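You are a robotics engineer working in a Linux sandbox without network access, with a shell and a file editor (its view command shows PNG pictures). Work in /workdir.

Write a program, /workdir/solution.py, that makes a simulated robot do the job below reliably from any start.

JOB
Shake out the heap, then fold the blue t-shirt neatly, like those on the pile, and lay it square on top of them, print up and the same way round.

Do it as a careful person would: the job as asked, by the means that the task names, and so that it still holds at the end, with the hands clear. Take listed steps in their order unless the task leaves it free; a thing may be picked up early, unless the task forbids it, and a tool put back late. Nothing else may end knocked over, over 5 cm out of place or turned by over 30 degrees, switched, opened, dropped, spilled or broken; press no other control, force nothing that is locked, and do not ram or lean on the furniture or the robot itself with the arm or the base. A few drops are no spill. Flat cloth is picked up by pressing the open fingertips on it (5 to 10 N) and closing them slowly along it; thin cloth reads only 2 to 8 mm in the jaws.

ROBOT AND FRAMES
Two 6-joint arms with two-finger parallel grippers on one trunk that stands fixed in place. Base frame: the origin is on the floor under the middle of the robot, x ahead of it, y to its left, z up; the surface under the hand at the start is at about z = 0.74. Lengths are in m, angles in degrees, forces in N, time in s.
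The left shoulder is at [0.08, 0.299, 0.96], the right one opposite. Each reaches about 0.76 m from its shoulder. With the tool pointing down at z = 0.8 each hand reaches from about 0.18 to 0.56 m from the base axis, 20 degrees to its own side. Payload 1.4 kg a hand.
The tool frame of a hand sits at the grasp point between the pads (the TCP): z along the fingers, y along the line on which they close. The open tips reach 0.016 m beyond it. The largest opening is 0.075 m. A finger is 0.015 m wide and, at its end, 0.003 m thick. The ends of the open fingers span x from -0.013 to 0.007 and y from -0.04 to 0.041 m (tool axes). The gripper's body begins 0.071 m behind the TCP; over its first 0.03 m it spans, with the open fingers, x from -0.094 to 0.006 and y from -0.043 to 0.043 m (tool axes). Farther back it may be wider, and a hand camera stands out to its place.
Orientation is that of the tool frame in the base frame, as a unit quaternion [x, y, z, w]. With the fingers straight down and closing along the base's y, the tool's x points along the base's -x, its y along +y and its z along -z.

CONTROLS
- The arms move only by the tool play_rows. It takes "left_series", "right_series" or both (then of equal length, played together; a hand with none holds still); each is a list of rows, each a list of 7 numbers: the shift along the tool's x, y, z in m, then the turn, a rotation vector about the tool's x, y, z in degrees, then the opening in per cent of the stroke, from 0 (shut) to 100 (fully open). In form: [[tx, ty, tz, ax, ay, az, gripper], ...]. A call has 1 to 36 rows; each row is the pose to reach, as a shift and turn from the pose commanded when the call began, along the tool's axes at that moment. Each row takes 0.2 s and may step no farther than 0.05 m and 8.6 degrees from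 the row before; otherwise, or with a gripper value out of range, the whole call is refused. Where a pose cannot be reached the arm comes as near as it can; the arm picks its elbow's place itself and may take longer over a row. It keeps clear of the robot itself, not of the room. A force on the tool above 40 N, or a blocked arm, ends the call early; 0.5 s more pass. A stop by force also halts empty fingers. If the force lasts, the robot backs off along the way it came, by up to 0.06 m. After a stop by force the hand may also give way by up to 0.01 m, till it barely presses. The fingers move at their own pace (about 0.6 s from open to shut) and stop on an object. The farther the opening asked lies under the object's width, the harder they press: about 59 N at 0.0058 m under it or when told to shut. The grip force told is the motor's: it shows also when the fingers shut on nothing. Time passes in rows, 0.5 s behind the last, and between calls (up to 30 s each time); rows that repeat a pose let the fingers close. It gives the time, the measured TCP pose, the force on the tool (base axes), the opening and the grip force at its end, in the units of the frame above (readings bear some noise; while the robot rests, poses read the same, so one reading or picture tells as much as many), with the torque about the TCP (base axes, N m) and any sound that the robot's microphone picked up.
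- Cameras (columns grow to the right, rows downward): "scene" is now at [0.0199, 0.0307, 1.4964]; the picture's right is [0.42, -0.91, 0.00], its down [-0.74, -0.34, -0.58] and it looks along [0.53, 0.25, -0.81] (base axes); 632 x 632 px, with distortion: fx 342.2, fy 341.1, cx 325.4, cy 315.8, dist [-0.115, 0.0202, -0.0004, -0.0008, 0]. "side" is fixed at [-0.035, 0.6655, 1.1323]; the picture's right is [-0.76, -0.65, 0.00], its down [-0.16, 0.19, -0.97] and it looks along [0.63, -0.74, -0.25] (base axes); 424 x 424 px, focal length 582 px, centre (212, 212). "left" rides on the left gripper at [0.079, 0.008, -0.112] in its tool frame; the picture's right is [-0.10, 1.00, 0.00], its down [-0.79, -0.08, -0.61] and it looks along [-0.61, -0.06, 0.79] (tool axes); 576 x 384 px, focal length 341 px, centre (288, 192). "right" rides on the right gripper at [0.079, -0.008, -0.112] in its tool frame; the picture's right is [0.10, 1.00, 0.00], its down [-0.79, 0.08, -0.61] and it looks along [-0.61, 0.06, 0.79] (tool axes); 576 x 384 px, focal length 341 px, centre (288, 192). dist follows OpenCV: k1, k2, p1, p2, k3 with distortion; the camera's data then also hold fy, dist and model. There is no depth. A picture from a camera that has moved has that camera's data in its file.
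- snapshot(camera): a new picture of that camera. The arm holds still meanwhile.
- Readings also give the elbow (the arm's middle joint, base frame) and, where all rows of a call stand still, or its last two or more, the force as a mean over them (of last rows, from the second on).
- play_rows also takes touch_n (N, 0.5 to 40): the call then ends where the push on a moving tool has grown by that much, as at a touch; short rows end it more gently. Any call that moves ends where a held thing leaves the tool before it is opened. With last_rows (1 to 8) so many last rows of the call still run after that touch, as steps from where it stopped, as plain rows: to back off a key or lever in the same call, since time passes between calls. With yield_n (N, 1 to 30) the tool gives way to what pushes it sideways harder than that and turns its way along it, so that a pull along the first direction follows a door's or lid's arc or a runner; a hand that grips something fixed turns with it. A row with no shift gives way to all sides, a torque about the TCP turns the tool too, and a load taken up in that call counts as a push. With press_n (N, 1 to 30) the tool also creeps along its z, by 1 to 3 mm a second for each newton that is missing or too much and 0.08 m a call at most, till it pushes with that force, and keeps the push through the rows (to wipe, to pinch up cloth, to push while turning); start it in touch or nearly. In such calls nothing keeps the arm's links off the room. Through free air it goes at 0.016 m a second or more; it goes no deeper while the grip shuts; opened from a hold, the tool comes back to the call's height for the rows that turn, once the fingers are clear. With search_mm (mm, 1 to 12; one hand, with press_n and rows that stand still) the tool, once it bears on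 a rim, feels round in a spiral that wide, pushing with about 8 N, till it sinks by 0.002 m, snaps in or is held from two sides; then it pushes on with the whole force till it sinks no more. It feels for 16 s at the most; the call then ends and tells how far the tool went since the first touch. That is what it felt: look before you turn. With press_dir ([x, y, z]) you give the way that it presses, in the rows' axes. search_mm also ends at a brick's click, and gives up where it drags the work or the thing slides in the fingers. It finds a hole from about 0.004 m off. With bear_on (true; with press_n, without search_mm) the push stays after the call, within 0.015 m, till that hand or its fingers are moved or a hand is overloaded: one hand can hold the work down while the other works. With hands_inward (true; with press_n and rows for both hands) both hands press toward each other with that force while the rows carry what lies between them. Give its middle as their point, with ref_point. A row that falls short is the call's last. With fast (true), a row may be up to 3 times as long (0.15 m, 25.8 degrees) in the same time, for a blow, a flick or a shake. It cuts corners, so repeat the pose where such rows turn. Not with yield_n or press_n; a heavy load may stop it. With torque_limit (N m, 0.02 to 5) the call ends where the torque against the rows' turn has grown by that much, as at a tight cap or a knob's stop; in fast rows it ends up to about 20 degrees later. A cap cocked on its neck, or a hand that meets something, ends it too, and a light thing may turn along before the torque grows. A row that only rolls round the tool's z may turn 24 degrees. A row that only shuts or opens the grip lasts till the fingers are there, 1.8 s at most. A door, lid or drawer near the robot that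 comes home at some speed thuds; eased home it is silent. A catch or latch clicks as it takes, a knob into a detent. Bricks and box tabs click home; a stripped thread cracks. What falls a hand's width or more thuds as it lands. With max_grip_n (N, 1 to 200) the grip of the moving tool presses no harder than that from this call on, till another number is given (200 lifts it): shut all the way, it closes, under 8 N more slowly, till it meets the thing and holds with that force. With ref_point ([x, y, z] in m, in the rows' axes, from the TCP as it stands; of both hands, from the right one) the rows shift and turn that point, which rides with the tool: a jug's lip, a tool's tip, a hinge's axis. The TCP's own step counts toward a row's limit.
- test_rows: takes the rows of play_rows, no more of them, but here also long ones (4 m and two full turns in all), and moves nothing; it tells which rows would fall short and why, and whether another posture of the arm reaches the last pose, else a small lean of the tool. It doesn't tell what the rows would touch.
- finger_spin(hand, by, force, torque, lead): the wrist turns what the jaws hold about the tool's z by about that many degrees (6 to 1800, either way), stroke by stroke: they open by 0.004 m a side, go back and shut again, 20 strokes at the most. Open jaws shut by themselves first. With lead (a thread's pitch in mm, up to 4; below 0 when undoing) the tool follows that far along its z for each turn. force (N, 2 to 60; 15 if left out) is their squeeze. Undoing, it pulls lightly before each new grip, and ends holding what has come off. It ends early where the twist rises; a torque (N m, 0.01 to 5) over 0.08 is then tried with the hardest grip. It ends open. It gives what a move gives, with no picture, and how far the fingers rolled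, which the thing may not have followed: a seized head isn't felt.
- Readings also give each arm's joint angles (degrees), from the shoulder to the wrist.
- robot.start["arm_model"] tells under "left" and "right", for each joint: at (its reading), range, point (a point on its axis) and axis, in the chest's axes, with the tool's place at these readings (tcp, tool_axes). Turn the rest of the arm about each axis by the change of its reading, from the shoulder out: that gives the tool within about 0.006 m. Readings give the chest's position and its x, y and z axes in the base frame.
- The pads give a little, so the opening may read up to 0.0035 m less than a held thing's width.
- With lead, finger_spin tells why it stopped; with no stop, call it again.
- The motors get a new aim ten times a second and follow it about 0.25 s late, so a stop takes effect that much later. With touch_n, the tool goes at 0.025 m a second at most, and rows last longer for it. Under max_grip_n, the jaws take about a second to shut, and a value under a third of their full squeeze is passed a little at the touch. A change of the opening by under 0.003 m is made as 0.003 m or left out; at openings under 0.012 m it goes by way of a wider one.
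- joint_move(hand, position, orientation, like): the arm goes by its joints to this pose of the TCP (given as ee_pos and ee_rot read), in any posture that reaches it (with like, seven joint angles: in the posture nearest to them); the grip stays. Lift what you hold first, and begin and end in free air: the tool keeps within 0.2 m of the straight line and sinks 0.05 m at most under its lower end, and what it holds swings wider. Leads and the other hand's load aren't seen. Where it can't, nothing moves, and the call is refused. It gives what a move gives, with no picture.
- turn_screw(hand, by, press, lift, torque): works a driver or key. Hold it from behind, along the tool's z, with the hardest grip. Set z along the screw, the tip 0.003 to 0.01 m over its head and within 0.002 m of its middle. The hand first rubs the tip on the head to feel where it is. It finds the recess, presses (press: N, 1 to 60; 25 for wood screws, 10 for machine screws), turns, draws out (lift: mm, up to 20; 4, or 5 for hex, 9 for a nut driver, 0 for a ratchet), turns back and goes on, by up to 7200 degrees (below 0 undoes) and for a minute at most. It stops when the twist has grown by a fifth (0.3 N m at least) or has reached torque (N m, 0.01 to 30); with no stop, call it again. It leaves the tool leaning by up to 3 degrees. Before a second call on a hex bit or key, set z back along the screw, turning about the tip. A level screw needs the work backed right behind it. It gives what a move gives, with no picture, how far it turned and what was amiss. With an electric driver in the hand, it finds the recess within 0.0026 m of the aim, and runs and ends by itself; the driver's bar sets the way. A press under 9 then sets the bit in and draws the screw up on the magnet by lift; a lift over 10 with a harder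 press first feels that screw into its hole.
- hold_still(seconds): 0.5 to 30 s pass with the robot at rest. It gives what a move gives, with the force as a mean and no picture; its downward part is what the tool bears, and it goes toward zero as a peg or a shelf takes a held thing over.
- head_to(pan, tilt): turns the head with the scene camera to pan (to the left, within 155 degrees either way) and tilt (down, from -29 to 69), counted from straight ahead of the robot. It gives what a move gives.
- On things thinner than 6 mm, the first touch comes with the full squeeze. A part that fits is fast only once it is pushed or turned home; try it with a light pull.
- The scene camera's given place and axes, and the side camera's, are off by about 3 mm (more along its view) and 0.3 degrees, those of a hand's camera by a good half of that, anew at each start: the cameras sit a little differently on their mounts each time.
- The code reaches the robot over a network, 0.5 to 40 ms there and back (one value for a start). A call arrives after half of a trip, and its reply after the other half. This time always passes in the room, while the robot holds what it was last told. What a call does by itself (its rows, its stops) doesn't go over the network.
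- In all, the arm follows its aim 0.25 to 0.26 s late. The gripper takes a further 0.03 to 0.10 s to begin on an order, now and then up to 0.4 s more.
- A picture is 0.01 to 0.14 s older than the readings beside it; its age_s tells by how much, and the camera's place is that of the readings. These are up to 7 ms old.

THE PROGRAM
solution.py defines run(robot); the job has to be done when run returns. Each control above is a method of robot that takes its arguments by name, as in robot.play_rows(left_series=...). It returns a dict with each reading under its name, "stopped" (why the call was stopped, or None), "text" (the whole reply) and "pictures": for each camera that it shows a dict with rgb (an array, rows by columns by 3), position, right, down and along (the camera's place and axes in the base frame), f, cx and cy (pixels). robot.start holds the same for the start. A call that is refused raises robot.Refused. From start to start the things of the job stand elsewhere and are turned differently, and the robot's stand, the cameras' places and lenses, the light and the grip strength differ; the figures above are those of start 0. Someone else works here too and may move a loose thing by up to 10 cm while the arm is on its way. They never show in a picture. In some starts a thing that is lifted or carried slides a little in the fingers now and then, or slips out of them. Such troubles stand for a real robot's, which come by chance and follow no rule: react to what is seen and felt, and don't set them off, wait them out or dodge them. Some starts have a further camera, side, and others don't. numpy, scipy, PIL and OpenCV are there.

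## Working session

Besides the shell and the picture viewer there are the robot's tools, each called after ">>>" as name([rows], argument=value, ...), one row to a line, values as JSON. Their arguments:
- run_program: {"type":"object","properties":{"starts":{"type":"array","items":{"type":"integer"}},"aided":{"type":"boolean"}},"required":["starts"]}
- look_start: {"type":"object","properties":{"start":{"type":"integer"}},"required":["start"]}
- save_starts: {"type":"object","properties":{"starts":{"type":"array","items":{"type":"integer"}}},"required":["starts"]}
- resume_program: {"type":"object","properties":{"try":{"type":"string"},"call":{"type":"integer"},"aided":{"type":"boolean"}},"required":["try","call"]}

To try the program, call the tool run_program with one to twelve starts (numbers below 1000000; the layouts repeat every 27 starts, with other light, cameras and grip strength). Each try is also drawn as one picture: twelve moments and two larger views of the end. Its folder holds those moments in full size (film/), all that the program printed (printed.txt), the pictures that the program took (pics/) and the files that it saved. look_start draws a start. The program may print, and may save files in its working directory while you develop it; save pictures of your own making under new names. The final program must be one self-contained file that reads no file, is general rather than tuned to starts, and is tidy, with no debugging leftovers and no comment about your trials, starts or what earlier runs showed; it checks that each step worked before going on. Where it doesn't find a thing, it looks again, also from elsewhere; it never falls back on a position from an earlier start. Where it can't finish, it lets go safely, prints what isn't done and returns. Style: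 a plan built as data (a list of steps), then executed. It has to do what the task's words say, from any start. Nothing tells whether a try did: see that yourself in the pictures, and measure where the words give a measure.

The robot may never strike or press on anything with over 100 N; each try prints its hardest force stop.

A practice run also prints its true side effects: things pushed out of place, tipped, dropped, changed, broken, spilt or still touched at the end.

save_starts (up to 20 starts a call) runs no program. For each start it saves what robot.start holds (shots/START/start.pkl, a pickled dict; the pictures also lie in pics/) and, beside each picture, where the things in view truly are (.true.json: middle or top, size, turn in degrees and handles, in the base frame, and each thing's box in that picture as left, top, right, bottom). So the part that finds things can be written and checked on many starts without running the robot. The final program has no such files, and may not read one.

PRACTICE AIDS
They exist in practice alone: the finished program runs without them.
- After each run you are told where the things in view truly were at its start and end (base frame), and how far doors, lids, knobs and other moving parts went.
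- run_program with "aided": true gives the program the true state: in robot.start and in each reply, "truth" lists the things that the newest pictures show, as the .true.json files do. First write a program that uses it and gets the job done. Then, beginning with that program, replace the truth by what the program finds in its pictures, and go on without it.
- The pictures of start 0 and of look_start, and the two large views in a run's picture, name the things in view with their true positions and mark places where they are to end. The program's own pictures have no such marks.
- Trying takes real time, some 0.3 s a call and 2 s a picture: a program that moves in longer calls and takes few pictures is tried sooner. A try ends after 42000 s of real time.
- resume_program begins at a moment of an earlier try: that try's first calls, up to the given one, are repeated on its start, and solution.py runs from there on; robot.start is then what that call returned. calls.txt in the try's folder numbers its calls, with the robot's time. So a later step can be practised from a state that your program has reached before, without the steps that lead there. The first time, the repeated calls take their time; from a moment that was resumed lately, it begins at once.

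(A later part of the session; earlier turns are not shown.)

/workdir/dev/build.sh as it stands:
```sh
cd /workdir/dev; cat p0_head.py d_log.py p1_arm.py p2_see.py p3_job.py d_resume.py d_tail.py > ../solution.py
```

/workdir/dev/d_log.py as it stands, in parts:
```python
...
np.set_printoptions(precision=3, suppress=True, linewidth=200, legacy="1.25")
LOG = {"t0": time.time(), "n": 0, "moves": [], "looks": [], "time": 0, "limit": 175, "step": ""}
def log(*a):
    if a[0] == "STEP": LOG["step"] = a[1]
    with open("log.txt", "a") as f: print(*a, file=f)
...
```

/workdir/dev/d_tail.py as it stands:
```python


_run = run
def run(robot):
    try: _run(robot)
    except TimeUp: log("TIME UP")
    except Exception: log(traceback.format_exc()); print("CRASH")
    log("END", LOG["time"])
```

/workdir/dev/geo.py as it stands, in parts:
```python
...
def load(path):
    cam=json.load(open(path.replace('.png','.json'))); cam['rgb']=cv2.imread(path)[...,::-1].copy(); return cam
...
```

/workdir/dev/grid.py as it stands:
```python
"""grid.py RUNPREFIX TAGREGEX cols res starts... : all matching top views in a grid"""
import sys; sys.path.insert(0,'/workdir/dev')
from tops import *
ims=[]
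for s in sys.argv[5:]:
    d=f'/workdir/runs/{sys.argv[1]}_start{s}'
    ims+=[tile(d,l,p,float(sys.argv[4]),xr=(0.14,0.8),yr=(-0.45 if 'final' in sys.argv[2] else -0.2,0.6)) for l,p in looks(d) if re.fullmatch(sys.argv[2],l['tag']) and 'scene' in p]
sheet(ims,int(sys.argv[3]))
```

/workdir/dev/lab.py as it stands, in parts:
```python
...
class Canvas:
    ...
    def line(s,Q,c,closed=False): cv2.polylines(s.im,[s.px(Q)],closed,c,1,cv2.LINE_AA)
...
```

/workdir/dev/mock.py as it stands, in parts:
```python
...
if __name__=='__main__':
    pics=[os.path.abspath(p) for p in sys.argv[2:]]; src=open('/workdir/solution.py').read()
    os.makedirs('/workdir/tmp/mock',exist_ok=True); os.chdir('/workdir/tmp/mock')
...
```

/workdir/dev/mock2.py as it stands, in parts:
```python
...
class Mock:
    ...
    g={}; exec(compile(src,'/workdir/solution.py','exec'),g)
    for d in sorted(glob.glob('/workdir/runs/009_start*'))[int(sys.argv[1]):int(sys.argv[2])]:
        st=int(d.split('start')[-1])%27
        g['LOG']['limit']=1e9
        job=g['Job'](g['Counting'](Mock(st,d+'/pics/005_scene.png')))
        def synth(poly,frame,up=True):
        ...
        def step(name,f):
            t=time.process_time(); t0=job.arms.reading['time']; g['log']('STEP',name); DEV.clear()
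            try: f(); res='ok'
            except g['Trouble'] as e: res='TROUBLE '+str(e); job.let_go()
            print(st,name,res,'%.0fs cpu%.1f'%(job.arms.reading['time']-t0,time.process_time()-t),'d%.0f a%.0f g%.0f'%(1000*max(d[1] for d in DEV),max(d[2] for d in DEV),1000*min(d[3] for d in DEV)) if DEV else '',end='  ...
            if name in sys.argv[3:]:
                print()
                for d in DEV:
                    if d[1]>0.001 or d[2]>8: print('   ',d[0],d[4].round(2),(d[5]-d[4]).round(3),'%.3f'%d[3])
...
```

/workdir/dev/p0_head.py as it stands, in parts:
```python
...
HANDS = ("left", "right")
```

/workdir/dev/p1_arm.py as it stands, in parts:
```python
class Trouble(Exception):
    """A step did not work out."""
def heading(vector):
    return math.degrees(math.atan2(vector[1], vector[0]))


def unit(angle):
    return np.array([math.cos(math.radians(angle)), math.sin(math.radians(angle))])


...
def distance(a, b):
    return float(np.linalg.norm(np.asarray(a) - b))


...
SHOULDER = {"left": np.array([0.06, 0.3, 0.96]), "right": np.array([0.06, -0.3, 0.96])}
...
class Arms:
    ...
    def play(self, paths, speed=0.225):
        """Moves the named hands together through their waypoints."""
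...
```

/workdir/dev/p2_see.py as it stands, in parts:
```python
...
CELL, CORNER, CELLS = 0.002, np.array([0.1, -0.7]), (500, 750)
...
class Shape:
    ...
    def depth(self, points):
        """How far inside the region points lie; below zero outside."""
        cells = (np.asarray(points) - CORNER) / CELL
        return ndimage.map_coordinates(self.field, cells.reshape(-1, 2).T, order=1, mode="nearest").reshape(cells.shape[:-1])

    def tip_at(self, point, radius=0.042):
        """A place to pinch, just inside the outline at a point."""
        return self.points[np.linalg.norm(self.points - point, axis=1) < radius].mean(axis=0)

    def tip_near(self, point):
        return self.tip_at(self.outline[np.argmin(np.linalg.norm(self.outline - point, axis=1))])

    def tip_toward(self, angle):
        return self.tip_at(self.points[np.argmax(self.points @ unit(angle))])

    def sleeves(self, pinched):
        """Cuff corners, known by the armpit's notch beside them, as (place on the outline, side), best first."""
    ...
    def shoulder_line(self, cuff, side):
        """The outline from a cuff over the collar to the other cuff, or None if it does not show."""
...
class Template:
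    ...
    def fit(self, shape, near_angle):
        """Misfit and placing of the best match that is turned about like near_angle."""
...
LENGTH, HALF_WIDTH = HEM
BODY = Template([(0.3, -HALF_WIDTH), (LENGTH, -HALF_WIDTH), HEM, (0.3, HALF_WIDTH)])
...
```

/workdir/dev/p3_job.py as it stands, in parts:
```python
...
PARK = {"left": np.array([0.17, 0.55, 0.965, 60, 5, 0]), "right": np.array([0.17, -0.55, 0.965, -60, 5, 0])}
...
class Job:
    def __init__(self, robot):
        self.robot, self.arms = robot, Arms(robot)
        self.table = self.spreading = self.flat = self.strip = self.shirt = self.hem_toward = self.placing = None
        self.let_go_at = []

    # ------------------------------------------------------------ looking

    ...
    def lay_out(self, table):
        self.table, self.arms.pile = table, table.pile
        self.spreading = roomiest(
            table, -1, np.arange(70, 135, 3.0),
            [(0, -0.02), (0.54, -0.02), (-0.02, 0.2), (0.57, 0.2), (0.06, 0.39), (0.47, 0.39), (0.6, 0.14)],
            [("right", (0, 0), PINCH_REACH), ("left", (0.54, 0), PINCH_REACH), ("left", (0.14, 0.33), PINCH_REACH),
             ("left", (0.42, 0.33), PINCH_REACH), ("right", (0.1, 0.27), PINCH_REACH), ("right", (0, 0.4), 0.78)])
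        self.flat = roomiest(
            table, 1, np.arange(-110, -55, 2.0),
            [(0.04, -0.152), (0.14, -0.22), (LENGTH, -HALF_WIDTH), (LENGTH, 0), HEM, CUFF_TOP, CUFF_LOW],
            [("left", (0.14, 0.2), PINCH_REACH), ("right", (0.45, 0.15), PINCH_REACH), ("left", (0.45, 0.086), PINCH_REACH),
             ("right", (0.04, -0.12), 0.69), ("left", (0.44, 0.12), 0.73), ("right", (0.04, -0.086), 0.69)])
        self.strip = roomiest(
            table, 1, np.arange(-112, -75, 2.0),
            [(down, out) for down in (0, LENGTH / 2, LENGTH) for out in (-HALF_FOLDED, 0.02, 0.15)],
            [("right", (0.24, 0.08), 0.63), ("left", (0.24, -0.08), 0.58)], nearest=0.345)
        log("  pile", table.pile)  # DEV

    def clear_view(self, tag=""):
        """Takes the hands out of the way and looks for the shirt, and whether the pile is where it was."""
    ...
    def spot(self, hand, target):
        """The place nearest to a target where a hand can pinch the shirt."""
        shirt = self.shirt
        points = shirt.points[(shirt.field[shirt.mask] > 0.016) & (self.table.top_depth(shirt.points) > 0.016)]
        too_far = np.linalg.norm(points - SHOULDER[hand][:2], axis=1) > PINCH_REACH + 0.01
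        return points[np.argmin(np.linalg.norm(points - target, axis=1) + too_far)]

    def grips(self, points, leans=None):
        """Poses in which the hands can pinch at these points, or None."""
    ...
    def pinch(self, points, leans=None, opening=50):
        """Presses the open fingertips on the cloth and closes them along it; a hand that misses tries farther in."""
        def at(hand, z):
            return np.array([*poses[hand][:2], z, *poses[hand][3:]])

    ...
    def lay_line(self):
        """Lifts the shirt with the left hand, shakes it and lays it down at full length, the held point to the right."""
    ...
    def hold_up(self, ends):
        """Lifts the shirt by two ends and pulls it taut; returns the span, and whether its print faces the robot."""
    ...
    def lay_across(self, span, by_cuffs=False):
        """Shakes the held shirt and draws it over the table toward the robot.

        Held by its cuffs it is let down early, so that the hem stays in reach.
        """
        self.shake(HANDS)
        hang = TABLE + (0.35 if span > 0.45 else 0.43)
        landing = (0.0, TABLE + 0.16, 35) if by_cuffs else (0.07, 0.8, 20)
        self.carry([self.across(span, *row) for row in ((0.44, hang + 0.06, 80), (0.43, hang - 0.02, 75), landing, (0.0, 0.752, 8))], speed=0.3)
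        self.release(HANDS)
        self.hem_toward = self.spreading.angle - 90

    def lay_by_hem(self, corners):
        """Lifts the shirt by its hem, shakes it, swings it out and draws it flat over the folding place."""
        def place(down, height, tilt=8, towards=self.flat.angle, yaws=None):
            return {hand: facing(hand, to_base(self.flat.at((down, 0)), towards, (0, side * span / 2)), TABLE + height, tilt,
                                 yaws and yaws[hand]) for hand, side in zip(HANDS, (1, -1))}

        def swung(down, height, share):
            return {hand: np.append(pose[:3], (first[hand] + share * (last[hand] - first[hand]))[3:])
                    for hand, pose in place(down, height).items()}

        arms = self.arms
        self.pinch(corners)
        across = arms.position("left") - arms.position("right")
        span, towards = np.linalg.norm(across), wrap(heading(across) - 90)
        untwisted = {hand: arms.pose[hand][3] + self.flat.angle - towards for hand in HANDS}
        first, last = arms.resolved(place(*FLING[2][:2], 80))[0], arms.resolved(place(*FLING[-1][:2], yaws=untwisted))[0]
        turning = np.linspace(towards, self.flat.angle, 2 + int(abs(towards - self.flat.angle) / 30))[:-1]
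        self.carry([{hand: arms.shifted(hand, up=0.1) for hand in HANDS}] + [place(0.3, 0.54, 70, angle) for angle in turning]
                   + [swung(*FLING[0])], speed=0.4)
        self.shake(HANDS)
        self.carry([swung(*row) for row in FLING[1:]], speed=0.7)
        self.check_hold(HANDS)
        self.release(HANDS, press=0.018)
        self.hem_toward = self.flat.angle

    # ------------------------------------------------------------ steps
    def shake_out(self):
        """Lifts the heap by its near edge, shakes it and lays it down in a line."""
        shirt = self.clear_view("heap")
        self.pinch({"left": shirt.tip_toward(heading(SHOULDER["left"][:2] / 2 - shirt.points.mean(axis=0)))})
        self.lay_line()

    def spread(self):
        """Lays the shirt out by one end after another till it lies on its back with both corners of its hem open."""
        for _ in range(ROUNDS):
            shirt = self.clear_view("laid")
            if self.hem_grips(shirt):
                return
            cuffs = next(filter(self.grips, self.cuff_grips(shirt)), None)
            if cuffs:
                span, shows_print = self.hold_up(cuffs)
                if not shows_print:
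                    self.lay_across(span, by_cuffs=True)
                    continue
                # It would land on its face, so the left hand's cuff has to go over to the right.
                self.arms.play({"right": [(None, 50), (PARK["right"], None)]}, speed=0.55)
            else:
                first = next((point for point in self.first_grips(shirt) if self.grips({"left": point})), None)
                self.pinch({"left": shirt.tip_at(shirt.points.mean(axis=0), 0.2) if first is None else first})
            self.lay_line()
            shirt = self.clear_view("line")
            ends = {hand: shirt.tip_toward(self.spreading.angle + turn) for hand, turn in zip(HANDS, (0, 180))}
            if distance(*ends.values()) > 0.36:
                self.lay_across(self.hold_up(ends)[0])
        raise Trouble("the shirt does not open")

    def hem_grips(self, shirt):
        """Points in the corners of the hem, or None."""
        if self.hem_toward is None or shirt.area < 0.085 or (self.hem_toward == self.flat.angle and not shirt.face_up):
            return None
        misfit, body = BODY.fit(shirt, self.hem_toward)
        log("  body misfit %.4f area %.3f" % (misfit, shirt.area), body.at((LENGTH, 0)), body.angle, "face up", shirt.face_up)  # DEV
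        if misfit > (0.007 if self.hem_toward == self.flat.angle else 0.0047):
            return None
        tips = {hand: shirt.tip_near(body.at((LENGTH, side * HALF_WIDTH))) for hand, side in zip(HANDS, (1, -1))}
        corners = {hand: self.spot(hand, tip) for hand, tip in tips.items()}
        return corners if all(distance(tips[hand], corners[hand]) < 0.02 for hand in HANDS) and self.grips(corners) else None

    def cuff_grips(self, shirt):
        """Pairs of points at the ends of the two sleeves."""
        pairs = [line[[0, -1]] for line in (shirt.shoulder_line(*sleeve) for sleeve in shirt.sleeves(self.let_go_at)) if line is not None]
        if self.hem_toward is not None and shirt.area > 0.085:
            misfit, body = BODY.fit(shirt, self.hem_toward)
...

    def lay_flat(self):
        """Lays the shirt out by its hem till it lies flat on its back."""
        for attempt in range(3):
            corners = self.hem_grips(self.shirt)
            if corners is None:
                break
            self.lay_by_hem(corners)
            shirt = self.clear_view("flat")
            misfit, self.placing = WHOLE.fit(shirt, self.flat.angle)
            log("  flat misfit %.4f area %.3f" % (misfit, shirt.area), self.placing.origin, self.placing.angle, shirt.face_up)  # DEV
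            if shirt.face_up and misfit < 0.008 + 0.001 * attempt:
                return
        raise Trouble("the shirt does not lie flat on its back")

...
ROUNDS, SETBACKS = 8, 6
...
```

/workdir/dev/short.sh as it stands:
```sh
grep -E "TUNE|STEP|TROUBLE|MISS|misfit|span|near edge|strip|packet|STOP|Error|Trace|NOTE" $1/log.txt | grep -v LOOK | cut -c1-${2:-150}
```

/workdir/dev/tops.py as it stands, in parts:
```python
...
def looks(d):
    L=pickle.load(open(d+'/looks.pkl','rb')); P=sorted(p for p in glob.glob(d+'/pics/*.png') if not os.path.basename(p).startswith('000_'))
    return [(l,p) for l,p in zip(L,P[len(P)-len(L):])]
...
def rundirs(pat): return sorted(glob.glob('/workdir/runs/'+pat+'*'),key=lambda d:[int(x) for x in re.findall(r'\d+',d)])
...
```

```bash
cd /workdir && grep -h -E "^  pile|station" runs/016_start*/log.txt | cut -c1-60 | awk 'NR%4==3||NR%4==0' | paste - - | head -14; python3 - <<'E'
p='/workdir/dev/mock2.py'; s=open(p).read()
s=s.replace("""    for d in sorted(glob.glob('/workdir/runs/009_start*'))[int(sys.argv[1]):int(sys.argv[2])]:
        st=int(d.split('start')[-1])%27
""","""    class Fake:
        def __init__(s,st):
            GRID=g['GRID']; t=[t for f in glob.glob(f'/workdir/shots/{st}/pics/*.true.json') for t in json.load(open(f)) if t['name']=='folded blue t-shirt' and t['centre'][2]>0.775]
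            s.pile=(np.array(t[0]['centre'][:2]),(t[0]['yaw']+90+90)%180-90) if t else (np.array([0.44,-0.29]),0.)
            rot=st in (8,13,15,23,25)
            s.top=((GRID.sum(-1)>0.31)&(GRID.sum(-1)<1.15)&(GRID[...,0]>0.18)) if rot else ((GRID[...,0]>(0.26 if s.pile[0][0]>0.46 else 0.21))&(GRID[...,0]<0.8)&(abs(GRID[...,1]-0.03)<0.55))
            s.top_depth=g['Shape'](s.top).depth
            s.free=g['Shape'](s.top&~np.all(np.abs(g['to_local'](*s.pile,GRID)+[0.008,0])<g['BOARD']/2+0.004,axis=-1))
        def find_pile(s,cam): return s.pile
    RealTable=g['Table']
    for st in map(int,sys.argv[1].split(',')):
        pic=f'/workdir/keep/survey/{st}.png'
        g['Table']=RealTable if os.path.exists(pic) else (lambda cam:Fake(st))
        if not os.path.exists(pic): pic=f'/workdir/shots/{st}/pics/000_scene.png'
""")
s=s.replace("Mock(st,d+'/pics/005_scene.png')","Mock(st,pic)").replace("sys.argv[3:]","sys.argv[2:]")
open(p,'w').write(s)
E
python3 dev/mock2.py 0,2,3,5,6,8,13
```

```text
  station 0.41200000000000014 0.3360000000000005 -90.0 [0.05	  pile (array([ 0.492, -0.309]), 4.29290543210668)
  station 0.40400000000000014 0.35200000000000053 -94.0 [0.0	  pile (array([ 0.436, -0.31 ]), -14.154072165972192)
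  station 0.40400000000000014 0.36000000000000054 -94.0 [0.0	  pile (array([ 0.403, -0.297]), -2.694030585777048)
  station 0.3880000000000001 0.36800000000000055 -92.0 [0.07	  pile (array([ 0.441, -0.287]), 8.006652645648556)
  station 0.3720000000000001 0.36800000000000055 -76.0 [ 0.0	  pile (array([ 0.728, -0.138]), 45.130755366551796)
  station 0.41200000000000014 0.3440000000000005 -94.0 [0.09	  pile (array([ 0.431, -0.321]), -22.541911039238578)
  station 0.41200000000000014 0.36800000000000055 -92.0 [0.0	  pile (array([ 0.483, -0.275]), 10.775638059711499)
  station 0.40400000000000014 0.3360000000000005 -92.0 [0.08	  pile (array([ 0.391, -0.331]), -0.11030161184224019)
  station 0.3880000000000001 0.36800000000000055 -92.0 [0.07	  pile (array([ 0.397, -0.288]), -0.13379037725410203)
  station 0.41200000000000014 0.3360000000000005 -94.0 [0.10	  pile (array([ 0.439, -0.328]), -18.68057839577377)
  station 0.40400000000000014 0.36800000000000055 -90.0 [0.0	  pile (array([ 0.479, -0.273]), 11.44643062638956)
  station 0.41200000000000014 0.36800000000000055 -96.0 [0.0	  pile (array([ 0.409, -0.289]), -7.915370097323946)Traceback (most recent call last):
  File "/workdir/dev/mock2.py", line 73, in <module>
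    step('survey',job.survey)
    ~~~~^^^^^^^^^^^^^^^^^^^^^
  File "/workdir/dev/mock2.py", line 66, in step
    try: f(); res='ok'
         ~^^
  File "/workdir/solution.py", line 618, in survey
    return self.lay_out(Table(self.picture("survey")))
                        ~~~~~^^^^^^^^^^^^^^^^^^^^^^^^
  File "/workdir/dev/mock2.py", line 48, in <lambda>
    g['Table']=RealTable if os.path.exists(pic) else (lambda cam:Fake(st))
                                                                 ~~~~^^^^
  File "/workdir/dev/mock2.py", line 38, in __init__
    GRID=g['GRID']; t=[t for f in glob.glob(f'/workdir/shots/{st}/pics/*.true.json') for t in json.load(open(f)) if t['name']=='folded blue t-shirt' and t['centre'][2]>0.775]
                                                                                                                    ~^^^^^^^^
TypeError: string indices must be integers, not 'str'
```

```bash
cd /workdir && sed -i "s/for t in json.load(open(f)) if/for t in json.load(open(f))['things'] if/" dev/mock2.py && python3 dev/mock2.py 0,2,3,5,6,8,13
```

```text
0 survey ok 2s cpu0.3 d0 a6 g35 | 0 sides ok 14s cpu0.1 d0 a0 g35 | 0 pile ok 21s cpu0.2 d0 a15 g35 | strip [0.46 0.34] -94.0 pile [ 0.49 -0.3 ] 4.0
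2 survey ok 2s cpu0.2 d0 a6 g35 | 2 sides ok 14s cpu0.1 d0 a10 g35 | 2 pile ok 24s cpu0.3 d6 a44 g35 | strip [0.55 0.33] -112.0 pile [ 0.43 -0.32] -23.0
3 survey ok 2s cpu0.2 d0 a0 g35 | 3 sides ok 14s cpu0.1 d0 a0 g35 | 3 pile ok 22s cpu0.2 d0 a12 g35 | strip [0.4  0.35] -82.0 pile [ 0.49 -0.27] 11.0
5 survey ok 2s cpu0.2 d0 a6 g35 | 5 sides ok 14s cpu0.1 d0 a13 g35 | 5 pile ok 22s cpu0.2 d0 a15 g35 | strip [0.53 0.36] -112.0 pile [ 0.4  -0.28] -2.0
6 survey ok 2s cpu0.2 d0 a9 g35 | 6 sides ok 14s cpu0.1 d0 a10 g35 | 6 pile ok 23s cpu0.3 d6 a52 g35 | strip [0.55 0.32] -112.0 pile [ 0.44 -0.33] -19.0
8 survey ok 2s cpu0.2 d0 a6 g35 | 8 sides ok 14s cpu0.1 d0 a0 g35 | 8 pile ok 22s cpu0.2 d0 a13 g35 | strip [0.39 0.37] -76.0 pile [ 0.44 -0.29] 0.0
13 survey ok 2s cpu0.2 d0 a6 g35 | 13 sides ok 14s cpu0.2 d0 a0 g35 | 13 pile ok 22s cpu0.3 d0 a13 g35 | strip [0.39 0.37] -76.0 pile [ 0.44 -0.29] 0.0
```

```bash
cd /workdir && python3 - <<'E'
p='dev/p3_job.py'; s=open(p).read()
s=s.replace("np.arange(-112, -75, 2.0)","np.arange(-98, -75, 2.0)")
a=s.index("    def spread(self):"); b=s.index("    def lay_flat(self):")
s=s[:a]+'''    def spread(self):
        """Lays the shirt out by one end after another till it lies on its back with both corners of its hem open."""
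        for _ in range(ROUNDS):
            shirt = self.clear_view("laid")
            body = self.body_of(shirt)
            face_down = body is not None and not shirt.face_up and not self.print_covered
            if not face_down and self.hem_grips(shirt, body):
                return
            cuffs = None if face_down else next(filter(self.grips, self.cuff_grips(shirt, body)), None)
            if cuffs:
                span, shows_print = self.hold_up(cuffs)
                if not shows_print:
                    self.lay_across(span, by_cuffs=True)
                    continue
                # It would land on its face, so the left hand's cuff has to go over to the right.
                self.arms.play({"right": [(None, 50), (PARK["right"], None)]}, speed=0.55)
            else:
                first = next((point for point in self.first_grips(shirt, body, face_down) if self.grips({"left": point})), None)
                self.pinch({"left": shirt.tip_at(shirt.points.mean(axis=0), 0.2) if first is None else first})
            self.lay_line()
            shirt = self.clear_view("line")
            ends = {hand: shirt.tip_toward(self.spreading.angle + turn) for hand, turn in zip(HANDS, (0, 180))}
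            if distance(*ends.values()) > 0.36:
                self.lay_across(self.hold_up(ends)[0])
        raise Trouble("the shirt does not open")

    def body_of(self, shirt):
        """The placing of the shirt if its hem lies open, or None."""
        if self.hem_toward is None or shirt.area < 0.085:
            return None
        misfit, body = BODY.fit(shirt, self.hem_toward)
        log("  body misfit %.4f area %.3f" % (misfit, shirt.area), body.at((LENGTH, 0)), body.angle, "face up", shirt.face_up)  # DEV
        return body if misfit < (0.007 if self.hem_toward == self.flat.angle else 0.0047) else None

    def hem_grips(self, shirt, body):
        """Points in the corners of the hem, or None."""
        if body is None:
            return None
        tips = {hand: shirt.tip_near(body.at((LENGTH, side * HALF_WIDTH))) for hand, side in zip(HANDS, (1, -1))}
        corners = {hand: self.spot(hand, tip) for hand, tip in tips.items()}
        return corners if all(distance(tips[hand], corners[hand]) < 0.02 for hand in HANDS) and self.grips(corners) else None

    def cuff_grips(self, shirt, body):
        """Pairs of points at the ends of the two sleeves."""
        if self.hem_toward == self.flat.angle:
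            return
        pairs = [line[[0, -1]] for line in (shirt.shoulder_line(*sleeve) for sleeve in shirt.sleeves(self.let_go_at)) if line is not None]
        for pair in pairs + ([body.at([(0.1, 0.33), (0.1, -0.33)])] if body else []):
            yield {hand: shirt.tip_near(point) for hand, point in zip(HANDS, sorted(pair, key=lambda point: -point @ unit(65)))}

    def first_grips(self, shirt, body, face_down):
        """Where to take the shirt next: best by its left sleeve, else by any sleeve, else by an end."""
        log("  sleeves", [(shirt.outline[k], side) for k, side in shirt.sleeves(self.let_go_at)], "area %.3f" % shirt.area)  # DEV
        if body:
            yield self.spot("left", shirt.tip_near(body.at((0.1, 0.33 if face_down else -0.33))))
        if len(self.let_go_at) != 1:
            yield from (shirt.tip_at(shirt.outline[cuff]) for cuff, _ in shirt.sleeves(self.let_go_at))
            yield shirt.tip_toward(self.spreading.angle - 90)
        yield from (shirt.tip_toward(self.spreading.angle + turn) for turn in (0, -90, 180, 90))

'''+s[b:]
s=s.replace("corners = self.hem_grips(self.shirt)","corners = self.hem_grips(self.shirt, self.body_of(self.shirt))")
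s=s.replace("        self.let_go_at = []\n\n    # ----","        self.let_go_at, self.print_covered = [], False\n\n    # ----")
s=s.replace("        self.hem_toward = self.spreading.angle - 90\n","        self.hem_toward, self.print_covered = self.spreading.angle - 90, by_cuffs\n")
s=s.replace("        self.hem_toward = self.flat.angle\n","        self.hem_toward, self.print_covered = self.flat.angle, False\n")
open(p,'w').write(s)
p='dev/mock2.py'; s=open(p).read()
s=s.replace("if t else (np.array([0.44,-0.29]),0.)","if t else (np.array([0.725,-0.13]),45.)")
open(p,'w').write(s)
E
sed -i 's/"limit": 175/"limit": 170/' dev/d_log.py; sh dev/build.sh; python3 dev/mock2.py 0,2,8 all; python3 dev/mock2.py 8,6 pile | cut -c1-150 | tail -50
```

```text
0 survey ok 2s cpu0.2 d0 a6 g35 | 8 survey ok 2s cpu0.2 d0 a6 g35 | 8 sides ok 14s cpu0.1 d0 a6 g35 | 8 pile ok 23s cpu0.7 d48 a52 g28 | 
    l [ 0.35  0.13  0.73 14.   35.    0.  ] [ 0.  0.  0. 12.  3.  0.] 0.034
    r [ 0.5   0.15  0.71 32.   25.    0.  ] [ 0.  0.  0. 30. 12.  0.] 0.034
    r [ 0.51  0.16  1.07 14.   50.27 48.61] [ 0.  0.  0. 12. -6.  0.] 0.044
    l [  0.75   0.     1.07 -45.    57.41  38.31] [ 0.  0.  0. -6. 18. 12.] 0.038
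    r [  0.86  -0.11   1.07 -45.    28.34  61.3 ] [-0.047 -0.011  0.    24.    42.    18.   ] 0.038
    l [  0.75   0.     1.04 -45.    57.41  38.31] [ 0.  0.  0. -6. 18.  0.] 0.034
    r [  0.86  -0.11   1.04 -45.    28.34  61.3 ] [-0.041 -0.01   0.    18.    36.    18.   ] 0.034
    l [  0.72  -0.02   1.02 -45.    56.03  30.33] [  0.   0.   0. -18.  18.   6.] 0.028
    r [  0.83  -0.14   1.02 -45.    28.55  56.7 ] [-0.006 -0.001  0.    24.    36.    24.   ] 0.028
    l [  0.69  -0.05   0.99 -45.    54.08  23.08] [ 0.  0.  0.  0. 12.  0.] 0.035
    r [  0.8   -0.16   0.99 -45.    28.62  52.06] [ 0.  0.  0. -6.  0. 18.] 0.035
    r [  0.82  -0.14   1.02 -26.    58.57  78.92] [ 0.  0.  0.  0. -6.  6.] 0.044
    r [  0.82  -0.15   1.01 -31.    52.58  77.15] [ 0.  0.  0.  0. -6.  6.] 0.046
    r [  0.81  -0.15   1.01 -36.    46.59  75.38] [ 0.  0.  0.  0. -6.  6.] 0.047
    r [  0.81  -0.16   1.   -41.    40.6   73.6 ] [ 0.  0.  0.  0. -6.  6.] 0.048
    l [  0.66  -0.08   0.96 -45.    51.61  16.71] [ 0.  0.  0.  0. 12.  0.] 0.049
    r [  0.78  -0.19   0.96 -45.    28.52  47.39] [ 0.  0.  0.  0.  0. 12.] 0.049
    l [  0.64  -0.11   0.92 -45.    48.7   11.27] [ 0.  0.  0. -6.  6.  6.] 0.047
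    l [  0.61  -0.13   0.87 -45.    45.45   6.74] [ 0.  0.  0. -6.  6.  6.] 0.042
    l [  0.58  -0.16   0.81 -45.    41.91   3.05] [0. 0. 0. 0. 9. 0.] 0.042
strip [0.37 0.38] -76.0 pile [ 0.72 -0.13] 45.0
6 survey ok 2s cpu0.2 d0 a9 g35 | 6 sides ok 14s cpu0.1 d0 a0 g35 | 6 pile ok 25s cpu0.3 d6 a52 g35 | 
    l [   0.57   -0.29    1.07 -109.     26.99   61.69] [-0.004  0.005  0.    24.    42.    18.   ] 0.094
    l [   0.57   -0.29    1.04 -109.     26.99   61.69] [ 0.  0.  0. 18. 36. 18.] 0.091
    l [   0.53   -0.28    1.02 -109.     27.28   57.14] [ 0.  0.  0. -6.  0. 12.] 0.064
    r [   0.3    -0.36    0.81 -109.     -2.75   41.93] [  0.   0.   0.   0.  -6. -12.] 0.067
strip [0.48 0.33] -98.0 pile [ 0.44 -0.33] -19.0Traceback (most recent call last):
  File "/workdir/dev/mock2.py", line 75, in <module>
    step('shake',job.shake_out)
    ~~~~^^^^^^^^^^^^^^^^^^^^^^^
  File "/workdir/dev/mock2.py", line 66, in step
    try: f(); res='ok'
         ~^^
  File "/workdir/solution.py", line 795, in shake_out
    shirt = self.clear_view("heap")
  File "/workdir/solution.py", line 651, in clear_view
    self.shirt = self.table.shirt(camera)
                 ^^^^^^^^^^^^^^^^
AttributeError: 'Fake' object has no attribute 'shirt'
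```

```bash
cd /workdir && sed -i "s/^            step('shake',job.shake_out)/            synth(full,job.flat,False); step('shake',job.shake_out); job.hem_toward=job.flat.angle; g['ROUNDS']=2; step('spread',job.spread)/" dev/mock2.py && python3 dev/mock2.py 0,8 all
```

```text
0 survey ok 2s cpu0.2 d0 a6 g35 | 0 shake TROUBLE the cloth is out of reach 0s cpu0.0 d0 a37 g404 | 0 spread TROUBLE the shirt does not open 60s cpu0.5 d0 a34 g35 | 0 round ok 31s cpu0.2 d0 a18 g35 | 0 hem1 ok 30s cpu0.3 d30 a57 g35 | 0 sides ok 14s cpu0.1 d0 a0 g35 | 0 pile ok 21s cpu0.2 d0 a15 g35 | strip [0.46 0.34] -94.0 pile [ 0.49 -0.3 ] 4.0
8 survey ok 2s cpu0.2 d0 a6 g35 | 8 shake TROUBLE the cloth is out of reach 0s cpu0.1 d48 a72 g494 | 8 spread TROUBLE the cloth is out of reach 14s cpu0.2 d0 a9 g35 | 8 round ok 33s cpu0.3 d18 a27 g35 | 8 hem1 ok 31s cpu0.3 d18 a35 g35 | 8 sides ok 14s cpu0.1 d0 a6 g35 | 8 pile ok 23s cpu0.7 d48 a52 g28 | strip [0.37 0.38] -76.0 pile [ 0.72 -0.13] 45.0
```

```bash
cd /workdir && python3 - <<'E'
p='dev/p3_job.py'; s=open(p).read()
s=s.replace('''self.pinch({"left": shirt.tip_toward(heading(SHOULDER["left"][:2] / 2 - shirt.points.mean(axis=0)))})''','''self.pinch({"left": self.spot("left", shirt.tip_toward(heading(SHOULDER["left"][:2] / 2 - shirt.points.mean(axis=0))))})''')
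s=s.replace("ends = {hand: shirt.tip_toward(self.spreading.angle + turn) for","ends = {hand: self.spot(hand, shirt.tip_toward(self.spreading.angle + turn)) for")
s=s.replace('''        points = shirt.points[(shirt.field[shirt.mask] > 0.016) & (self.table.top_depth(shirt.points) > 0.016)]
''','''        inside = np.clip(shirt.depth(target) - CELL, 0.006, 0.016) if shirt.depth(target) > 0.008 else 0.016
        points = shirt.points[(shirt.field[shirt.mask] > inside) & (self.table.top_depth(shirt.points) > 0.016)]
''')
open(p,'w').write(s)
E
sh dev/build.sh; python3 dev/mock2.py 0 all
```

```text
0 survey ok 2s cpu0.2 d0 a6 g35 | 0 shake ok 13s cpu0.1 d0 a16 g35 | 0 spread TROUBLE the shirt does not open 62s cpu0.6 d0 a34 g35 | 0 round ok 31s cpu0.2 d0 a18 g35 | 0 hem1 ok 30s cpu0.4 d30 a57 g35 | 0 sides ok 14s cpu0.1 d0 a0 g35 | 0 pile ok 21s cpu0.2 d0 a15 g35 | strip [0.46 0.34] -94.0 pile [ 0.49 -0.3 ] 4.0
```

>>> run_program(starts=[0,1,2,3,4,5,6,7,8,10,11,13], aided=true)

```text
start 0: the program ran to its end; ended at 146 s after 76 calls; force stops 0; side effects: none; picture: runs/017_start0/film.png
truly, at the start (base frame, m): blue t-shirt middle [0.52, 0.261, 0.775], its own corners (two of the hem, then the upper outer ends) [[0.525, 0.341, 0.742], [0.543, 0.266, 0.741], [0.422, 0.244, 0.741], [0.593, 0.322, 0.743]], the middle of its top edge [0.467, 0.17, 0.741], 17% lying open; folded blue t-shirt middle [0.491, -0.302, 0.783], turned -86.0 degrees; folded blue t-shirt middle [0.485, -0.297, 0.762], turned -89.0 degrees
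truly, at the end (base frame, m): blue t-shirt middle [0.484, -0.309, 0.807], its own corners (two of the hem, then the upper outer ends) [[0.567, -0.257, 0.802], [0.56, -0.361, 0.805], [0.552, -0.31, 0.794], [0.547, -0.294, 0.804]], the middle of its top edge [0.614, -0.282, 0.788], 32% lying open; folded blue t-shirt middle [0.491, -0.302, 0.783], turned -86.0 degrees; folded blue t-shirt middle [0.485, -0.297, 0.762], turned -89.0 degrees; shirt board middle [0.481, -0.301, 0.746], turned -87.0 degrees

start 1: the program ran to its end; ended at 217 s after 108 calls; force stops 0; side effects: none; picture: runs/017_start1/film.png
truly, at the start (base frame, m): blue t-shirt middle [0.448, 0.26, 0.777], its own corners (two of the hem, then the upper outer ends) [[0.38, 0.248, 0.742], [0.425, 0.277, 0.742], [0.559, 0.27, 0.741], [0.434, 0.197, 0.745]], the middle of its top edge [0.482, 0.253, 0.797], 16% lying open; folded blue t-shirt middle [0.435, -0.306, 0.783], turned -104.0 degrees; folded blue t-shirt middle [0.431, -0.3, 0.762], turned -107.0 degrees; shirt board middle [0.426, -0.303, 0.746], turned -105.0 degrees
truly, at the end (base frame, m): blue t-shirt middle [0.402, -0.301, 0.802], its own corners (two of the hem, then the upper outer ends) [[0.53, -0.271, 0.799], [0.45, -0.382, 0.802], [0.455, -0.336, 0.81], [0.504, -0.189, 0.76]], the middle of its top edge [0.509, -0.357, 0.795], 33% lying open; folded blue t-shirt middle [0.435, -0.306, 0.783], turned -104.0 degrees; folded blue t-shirt middle [0.431, -0.3, 0.762], turned -107.0 degrees; shirt board middle [0.426, -0.303, 0.746], turned -105.0 degrees

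start 2: the program ran to its end; ended at 170 s after 86 calls; force stops 0; side effects: none; picture: runs/017_start2/film.png
truly, at the start (base frame, m): blue t-shirt middle [0.448, 0.26, 0.777], its own corners (two of the hem, then the upper outer ends) [[0.38, 0.248, 0.742], [0.425, 0.277, 0.742], [0.559, 0.27, 0.741], [0.434, 0.197, 0.745]], the middle of its top edge [0.482, 0.253, 0.797], 16% lying open; folded blue t-shirt middle [0.433, -0.323, 0.783], turned -113.0 degrees; folded blue t-shirt middle [0.429, -0.316, 0.762], turned -116.0 degrees; shirt board middle [0.423, -0.318, 0.746], turned -114.0 degrees
truly, at the end (base frame, m): blue t-shirt middle [0.414, 0.156, 0.748], its own corners (two of the hem, then the upper outer ends) [[0.33, 0.407, 0.76], [0.44, 0.25, 0.741], [0.33, -0.048, 0.776], [0.659, 0.233, 0.746]], the middle of its top edge [0.511, -0.011, 0.742], 63% lying open; folded blue t-shirt middle [0.433, -0.323, 0.783], turned -113.0 degrees; folded blue t-shirt middle [0.429, -0.316, 0.762], turned -116.0 degrees; shirt board middle [0.423, -0.318, 0.746], turned -114.0 degrees

start 3: the program ran to its end; ended at 230 s after 123 calls; force stops 0; side effects: none; picture: runs/017_start3/film.png
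truly, at the start (base frame, m): blue t-shirt middle [0.498, 0.26, 0.777], its own corners (two of the hem, then the upper outer ends) [[0.43, 0.248, 0.742], [0.475, 0.278, 0.742], [0.609, 0.27, 0.741], [0.484, 0.197, 0.745]], the middle of its top edge [0.532, 0.253, 0.797], 16% lying open; folded blue t-shirt middle [0.489, -0.269, 0.783], turned -79.0 degrees; folded blue t-shirt middle [0.482, -0.264, 0.762], turned -81.0 degrees; shirt board middle [0.478, -0.269, 0.746], turned -80.0 degrees
truly, at the end (base frame, m): blue t-shirt middle [0.474, -0.281, 0.804], its own corners (two of the hem, then the upper outer ends) [[0.541, -0.142, 0.797], [0.57, -0.323, 0.801], [0.596, -0.297, 0.795], [0.528, -0.202, 0.806]], the middle of its top edge [0.603, -0.277, 0.795], 33% lying open

start 4: the program ran to its end; ended at 240 s after 115 calls; force stops 0; side effects: none; picture: runs/017_start4/film.png
truly, at the start (base frame, m): blue t-shirt middle [0.47, 0.261, 0.775], its own corners (two of the hem, then the upper outer ends) [[0.475, 0.341, 0.742], [0.493, 0.266, 0.741], [0.372, 0.244, 0.741], [0.543, 0.322, 0.743]], the middle of its top edge [0.417, 0.17, 0.741], 17% lying open; folded blue t-shirt middle [0.392, -0.326, 0.783], turned -91.0 degrees; folded blue t-shirt middle [0.386, -0.32, 0.762], turned -93.0 degrees; shirt board middle [0.381, -0.324, 0.746], turned -92.0 degrees
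truly, at the end (base frame, m): blue t-shirt middle [0.361, -0.318, 0.803], its own corners (two of the hem, then the upper outer ends) [[0.451, -0.241, 0.797], [0.423, -0.427, 0.795], [0.409, -0.335, 0.799], [0.415, -0.207, 0.755]], the middle of its top edge [0.489, -0.376, 0.798], 33% lying open; folded blue t-shirt middle [0.392, -0.326, 0.783], turned -91.0 degrees; shirt board middle [0.381, -0.324, 0.746], turned -92.0 degrees

start 5: the program ran to its end; ended at 154 s after 74 calls; force stops 0; side effects: none; picture: runs/017_start5/film.png
truly, at the start (base frame, m): blue t-shirt middle [0.47, 0.261, 0.775], its own corners (two of the hem, then the upper outer ends) [[0.475, 0.342, 0.742], [0.493, 0.266, 0.741], [0.372, 0.244, 0.741], [0.543, 0.322, 0.743]], the middle of its top edge [0.417, 0.17, 0.741], 17% lying open; folded blue t-shirt middle [0.4, -0.28, 0.783], turned -92.0 degrees; folded blue t-shirt middle [0.394, -0.275, 0.762], turned -94.0 degrees; shirt board middle [0.389, -0.279, 0.746], turned -93.0 degrees
truly, at the end (base frame, m): blue t-shirt middle [0.384, -0.309, 0.799], its own corners (two of the hem, then the upper outer ends) [[0.498, -0.205, 0.795], [0.451, -0.386, 0.761], [0.463, -0.403, 0.753], [0.463, -0.188, 0.798]], the middle of its top edge [0.514, -0.33, 0.796], 35% lying open; folded blue t-shirt middle [0.4, -0.28, 0.783], turned -92.0 degrees; folded blue t-shirt middle [0.394, -0.275, 0.762], turned -94.0 degrees; shirt board middle [0.389, -0.279, 0.746], turned -93.0 degrees

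start 6: the program ran to its end; ended at 205 s after 104 calls; force stops 0; side effects: none; picture: runs/017_start6/film.png
truly, at the start (base frame, m): blue t-shirt middle [0.47, 0.261, 0.775], its own corners (two of the hem, then the upper outer ends) [[0.475, 0.341, 0.742], [0.493, 0.266, 0.741], [0.372, 0.244, 0.741], [0.543, 0.322, 0.743]], the middle of its top edge [0.417, 0.17, 0.741], 17% lying open; folded blue t-shirt middle [0.441, -0.328, 0.783], turned -109.0 degrees
truly, at the end (base frame, m): blue t-shirt middle [0.404, 0.122, 0.754], its own corners (two of the hem, then the upper outer ends) [[0.385, 0.017, 0.787], [0.457, -0.037, 0.742], [0.536, 0.251, 0.741], [0.349, 0.153, 0.741]], the middle of its top edge [0.37, 0.312, 0.743], 48% lying open; folded blue t-shirt middle [0.441, -0.328, 0.783], turned -109.0 degrees; folded blue t-shirt middle [0.437, -0.321, 0.762], turned -111.0 degrees; shirt board middle [0.431, -0.323, 0.746], turned -110.0 degrees

start 7: the program ran to its end; ended at 187 s after 83 calls; force stops 0; side effects: none; picture: runs/017_start7/film.png
truly, at the start (base frame, m): blue t-shirt middle [0.52, 0.311, 0.775], its own corners (two of the hem, then the upper outer ends) [[0.525, 0.392, 0.742], [0.543, 0.316, 0.741], [0.422, 0.294, 0.741], [0.593, 0.372, 0.743]], the middle of its top edge [0.467, 0.22, 0.741], 17% lying open; folded blue t-shirt middle [0.476, -0.274, 0.783], turned -79.0 degrees; folded blue t-shirt middle [0.469, -0.27, 0.762], turned -82.0 degrees; shirt board middle [0.465, -0.275, 0.746], turned -80.0 degrees
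truly, at the end (base frame, m): blue t-shirt middle [0.454, 0.228, 0.752], its own corners (two of the hem, then the upper outer ends) [[0.49, -0.053, 0.748], [0.471, 0.247, 0.787], [0.361, 0.422, 0.741], [0.47, 0.283, 0.763]], the middle of its top edge [0.505, 0.401, 0.76], 42% lying open; folded blue t-shirt middle [0.476, -0.274, 0.783], turned -79.0 degrees

start 8: the program ran to its end; ended at 183 s after 93 calls; force stops 0; side effects: none; picture: runs/017_start8/film.png
truly, at the start (base frame, m): blue t-shirt middle [0.383, 0.284, 0.777], its own corners (two of the hem, then the upper outer ends) [[0.423, 0.341, 0.742], [0.412, 0.288, 0.742], [0.312, 0.199, 0.741], [0.348, 0.339, 0.745]], the middle of its top edge [0.354, 0.265, 0.797], 17% lying open
truly, at the end (base frame, m): blue t-shirt middle [0.417, 0.238, 0.755], its own corners (two of the hem, then the upper outer ends) [[0.553, -0.013, 0.745], [0.5, 0.252, 0.746], [0.361, 0.467, 0.749], [0.447, 0.231, 0.741]], the middle of its top edge [0.418, 0.382, 0.746], 32% lying open

start 10: the program ran to its end; ended at 173 s after 88 calls; force stops 0; side effects: none; picture: runs/017_start10/film.png
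truly, at the start (base frame, m): blue t-shirt middle [0.448, 0.31, 0.777], its own corners (two of the hem, then the upper outer ends) [[0.38, 0.298, 0.742], [0.425, 0.328, 0.742], [0.559, 0.32, 0.741], [0.434, 0.247, 0.745]], the middle of its top edge [0.482, 0.303, 0.797], 16% lying open; folded blue t-shirt middle [0.401, -0.295, 0.783], turned -94.0 degrees; folded blue t-shirt middle [0.395, -0.288, 0.762], turned -97.0 degrees; shirt board middle [0.39, -0.292, 0.746], turned -95.0 degrees
truly, at the end (base frame, m): blue t-shirt middle [0.429, 0.163, 0.748], its own corners (two of the hem, then the upper outer ends) [[0.309, 0.414, 0.743], [0.46, 0.234, 0.754], [0.298, 0.058, 0.741], [0.656, 0.271, 0.748]], the middle of its top edge [0.549, 0.01, 0.742], 62% lying open; folded blue t-shirt middle [0.401, -0.295, 0.783], turned -94.0 degrees; folded blue t-shirt middle [0.395, -0.288, 0.762], turned -97.0 degrees; shirt board middle [0.39, -0.292, 0.746], turned -95.0 degrees

start 11: the program ran to its end; ended at 172 s after 91 calls; force stops 0; side effects: open day tee is still touched; picture: runs/017_start11/film.png
truly, at the start (base frame, m): blue t-shirt middle [0.448, 0.31, 0.777], its own corners (two of the hem, then the upper outer ends) [[0.38, 0.298, 0.742], [0.425, 0.328, 0.742], [0.559, 0.32, 0.741], [0.434, 0.247, 0.745]], the middle of its top edge [0.482, 0.303, 0.797], 16% lying open; folded blue t-shirt middle [0.44, -0.289, 0.783], turned -81.0 degrees; folded blue t-shirt middle [0.433, -0.285, 0.762], turned -84.0 degrees; shirt board middle [0.429, -0.29, 0.746], turned -83.0 degrees
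truly, at the end (base frame, m): blue t-shirt middle [0.526, 0.164, 1.076], its own corners (two of the hem, then the upper outer ends) [[0.559, -0.019, 0.889], [0.537, 0.29, 0.821], [0.548, 0.418, 1.186], [0.502, -0.036, 1.194]], the middle of its top edge [0.561, 0.16, 1.113], 16% lying open

start 13: the program ran to its end; ended at 173 s after 84 calls; force stops 0; side effects: none; picture: runs/017_start13/film.png
truly, at the start (base frame, m): blue t-shirt middle [0.383, 0.284, 0.777], its own corners (two of the hem, then the upper outer ends) [[0.423, 0.341, 0.742], [0.412, 0.288, 0.742], [0.312, 0.199, 0.741], [0.348, 0.339, 0.745]], the middle of its top edge [0.355, 0.265, 0.797], 17% lying open
truly, at the end (base frame, m): blue t-shirt middle [0.429, 0.229, 0.748], its own corners (two of the hem, then the upper outer ends) [[0.563, 0.121, 0.743], [0.492, 0.385, 0.745], [0.274, 0.423, 0.755], [0.37, -0.044, 0.76]], the middle of its top edge [0.434, 0.218, 0.747], 61% lying open
```

```bash
cd /workdir && cat > dev/keep.sh <<'E'
# keep.sh RUN : copies the pictures of a batch aside
for d in /workdir/runs/$1_start*; do n=$(basename $d); mkdir -p /workdir/keep/$n; cp -r $d/pics $d/looks.pkl $d/log.txt /workdir/keep/$n/; done
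python3 - $1 <<'P'
import sys,shutil; sys.path.insert(0,'/workdir/dev')
from tops import *
os.makedirs('/workdir/keep/survey',exist_ok=True)
for d in rundirs(sys.argv[1]):
    st=int(d.split('start')[-1])%27
    for l,p in looks(d):
        if l['tag']=='survey':
            shutil.copy(p,f'/workdir/keep/survey/{st}.png'); shutil.copy(p[:-3]+'json',f'/workdir/keep/survey/{st}.json')
P
E
sh dev/keep.sh 017; du -sh keep; df -h . | tail -1; python3 dev/grid.py 017 'flat|strip|final' 6 0.0036 0 1 3 4 5 6; for s in 0 1 3 4 5 6; do echo == $s; sh dev/short.sh runs/017_start$s | sed -n '/lay it flat/,$p' | grep -v "body misfit"; done
```

```text
144M	keep
/dev/vda        252G  2.0G   80G   3% /
== 0
STEP lay it flat t 75.7
  flat misfit 0.0072 area 0.161 [0.474 0.306] -89.0 True
STEP fold its sides under t 96.5
  MISS ['right']
  MISS ['right']
STEP fold it in half and lay it on the pile t 122.8
  strip [0.451 0.087] 83.5 [0.475 0.212]
== 1
STEP lay it flat t 148.6
  flat misfit 0.0071 area 0.165 [0.468 0.315] -92.7 True
STEP fold its sides under t 169.8
STEP fold it in half and lay it on the pile t 189.4
  strip [0.463 0.096] 81.5 [0.478 0.218]
== 3
STEP lay it flat t 169.4
  flat misfit 0.0064 area 0.157 [0.464 0.331] -84.125 True
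STEP fold its sides under t 191.1
STEP fold it in half and lay it on the pile t 205.9
  strip [0.433 0.104] 98.5 [0.481 0.218]
== 4
STEP lay it flat t 161.8
  flat misfit 0.0091 area 0.141 [0.515 0.296] -97.5 True
  flat misfit 0.0070 area 0.152 [0.518 0.293] -98.375 True
STEP fold its sides under t 200.7
STEP fold it in half and lay it on the pile t 217.1
  strip [0.479 0.07 ] 80.5 [0.476 0.24 ]
== 5
STEP lay it flat t 84.9
  flat misfit 0.0074 area 0.174 [0.389 0.343] -75.25 True
STEP fold its sides under t 111.3
STEP fold it in half and lay it on the pile t 126.8
  strip [0.453 0.095] 84.5 [0.487 0.219]
== 6
STEP lay it flat t 90.4
  flat misfit 0.0080 area 0.147 [0.491 0.296] -94.5 True
TROUBLE the shirt does not lie flat on its back
STEP spread the shirt t 107.6
  span 0.433 slack 0.001 False
STEP lay it flat t 144.1
  MISS ['right']
  MISS ['right']
  MISS ['right']
TROUBLE the fingers catch no cloth
STEP spread the shirt t 160.9
STEP lay it flat t 160.9
  MISS ['right']
  flat misfit 0.0090 area 0.152 [0.397 0.276] -81.325 True
  #98 t=197.4 real=2030 rows=12 STOP=stopped in row 8 (left hand): the held thing left the tool; the commanded pose is now the measured one gap=0.035
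TROUBLE stopped in row 8 (left hand): the held thing left the tool; the commanded pose is now the measured one
STEP spread the shirt t 204.9
```

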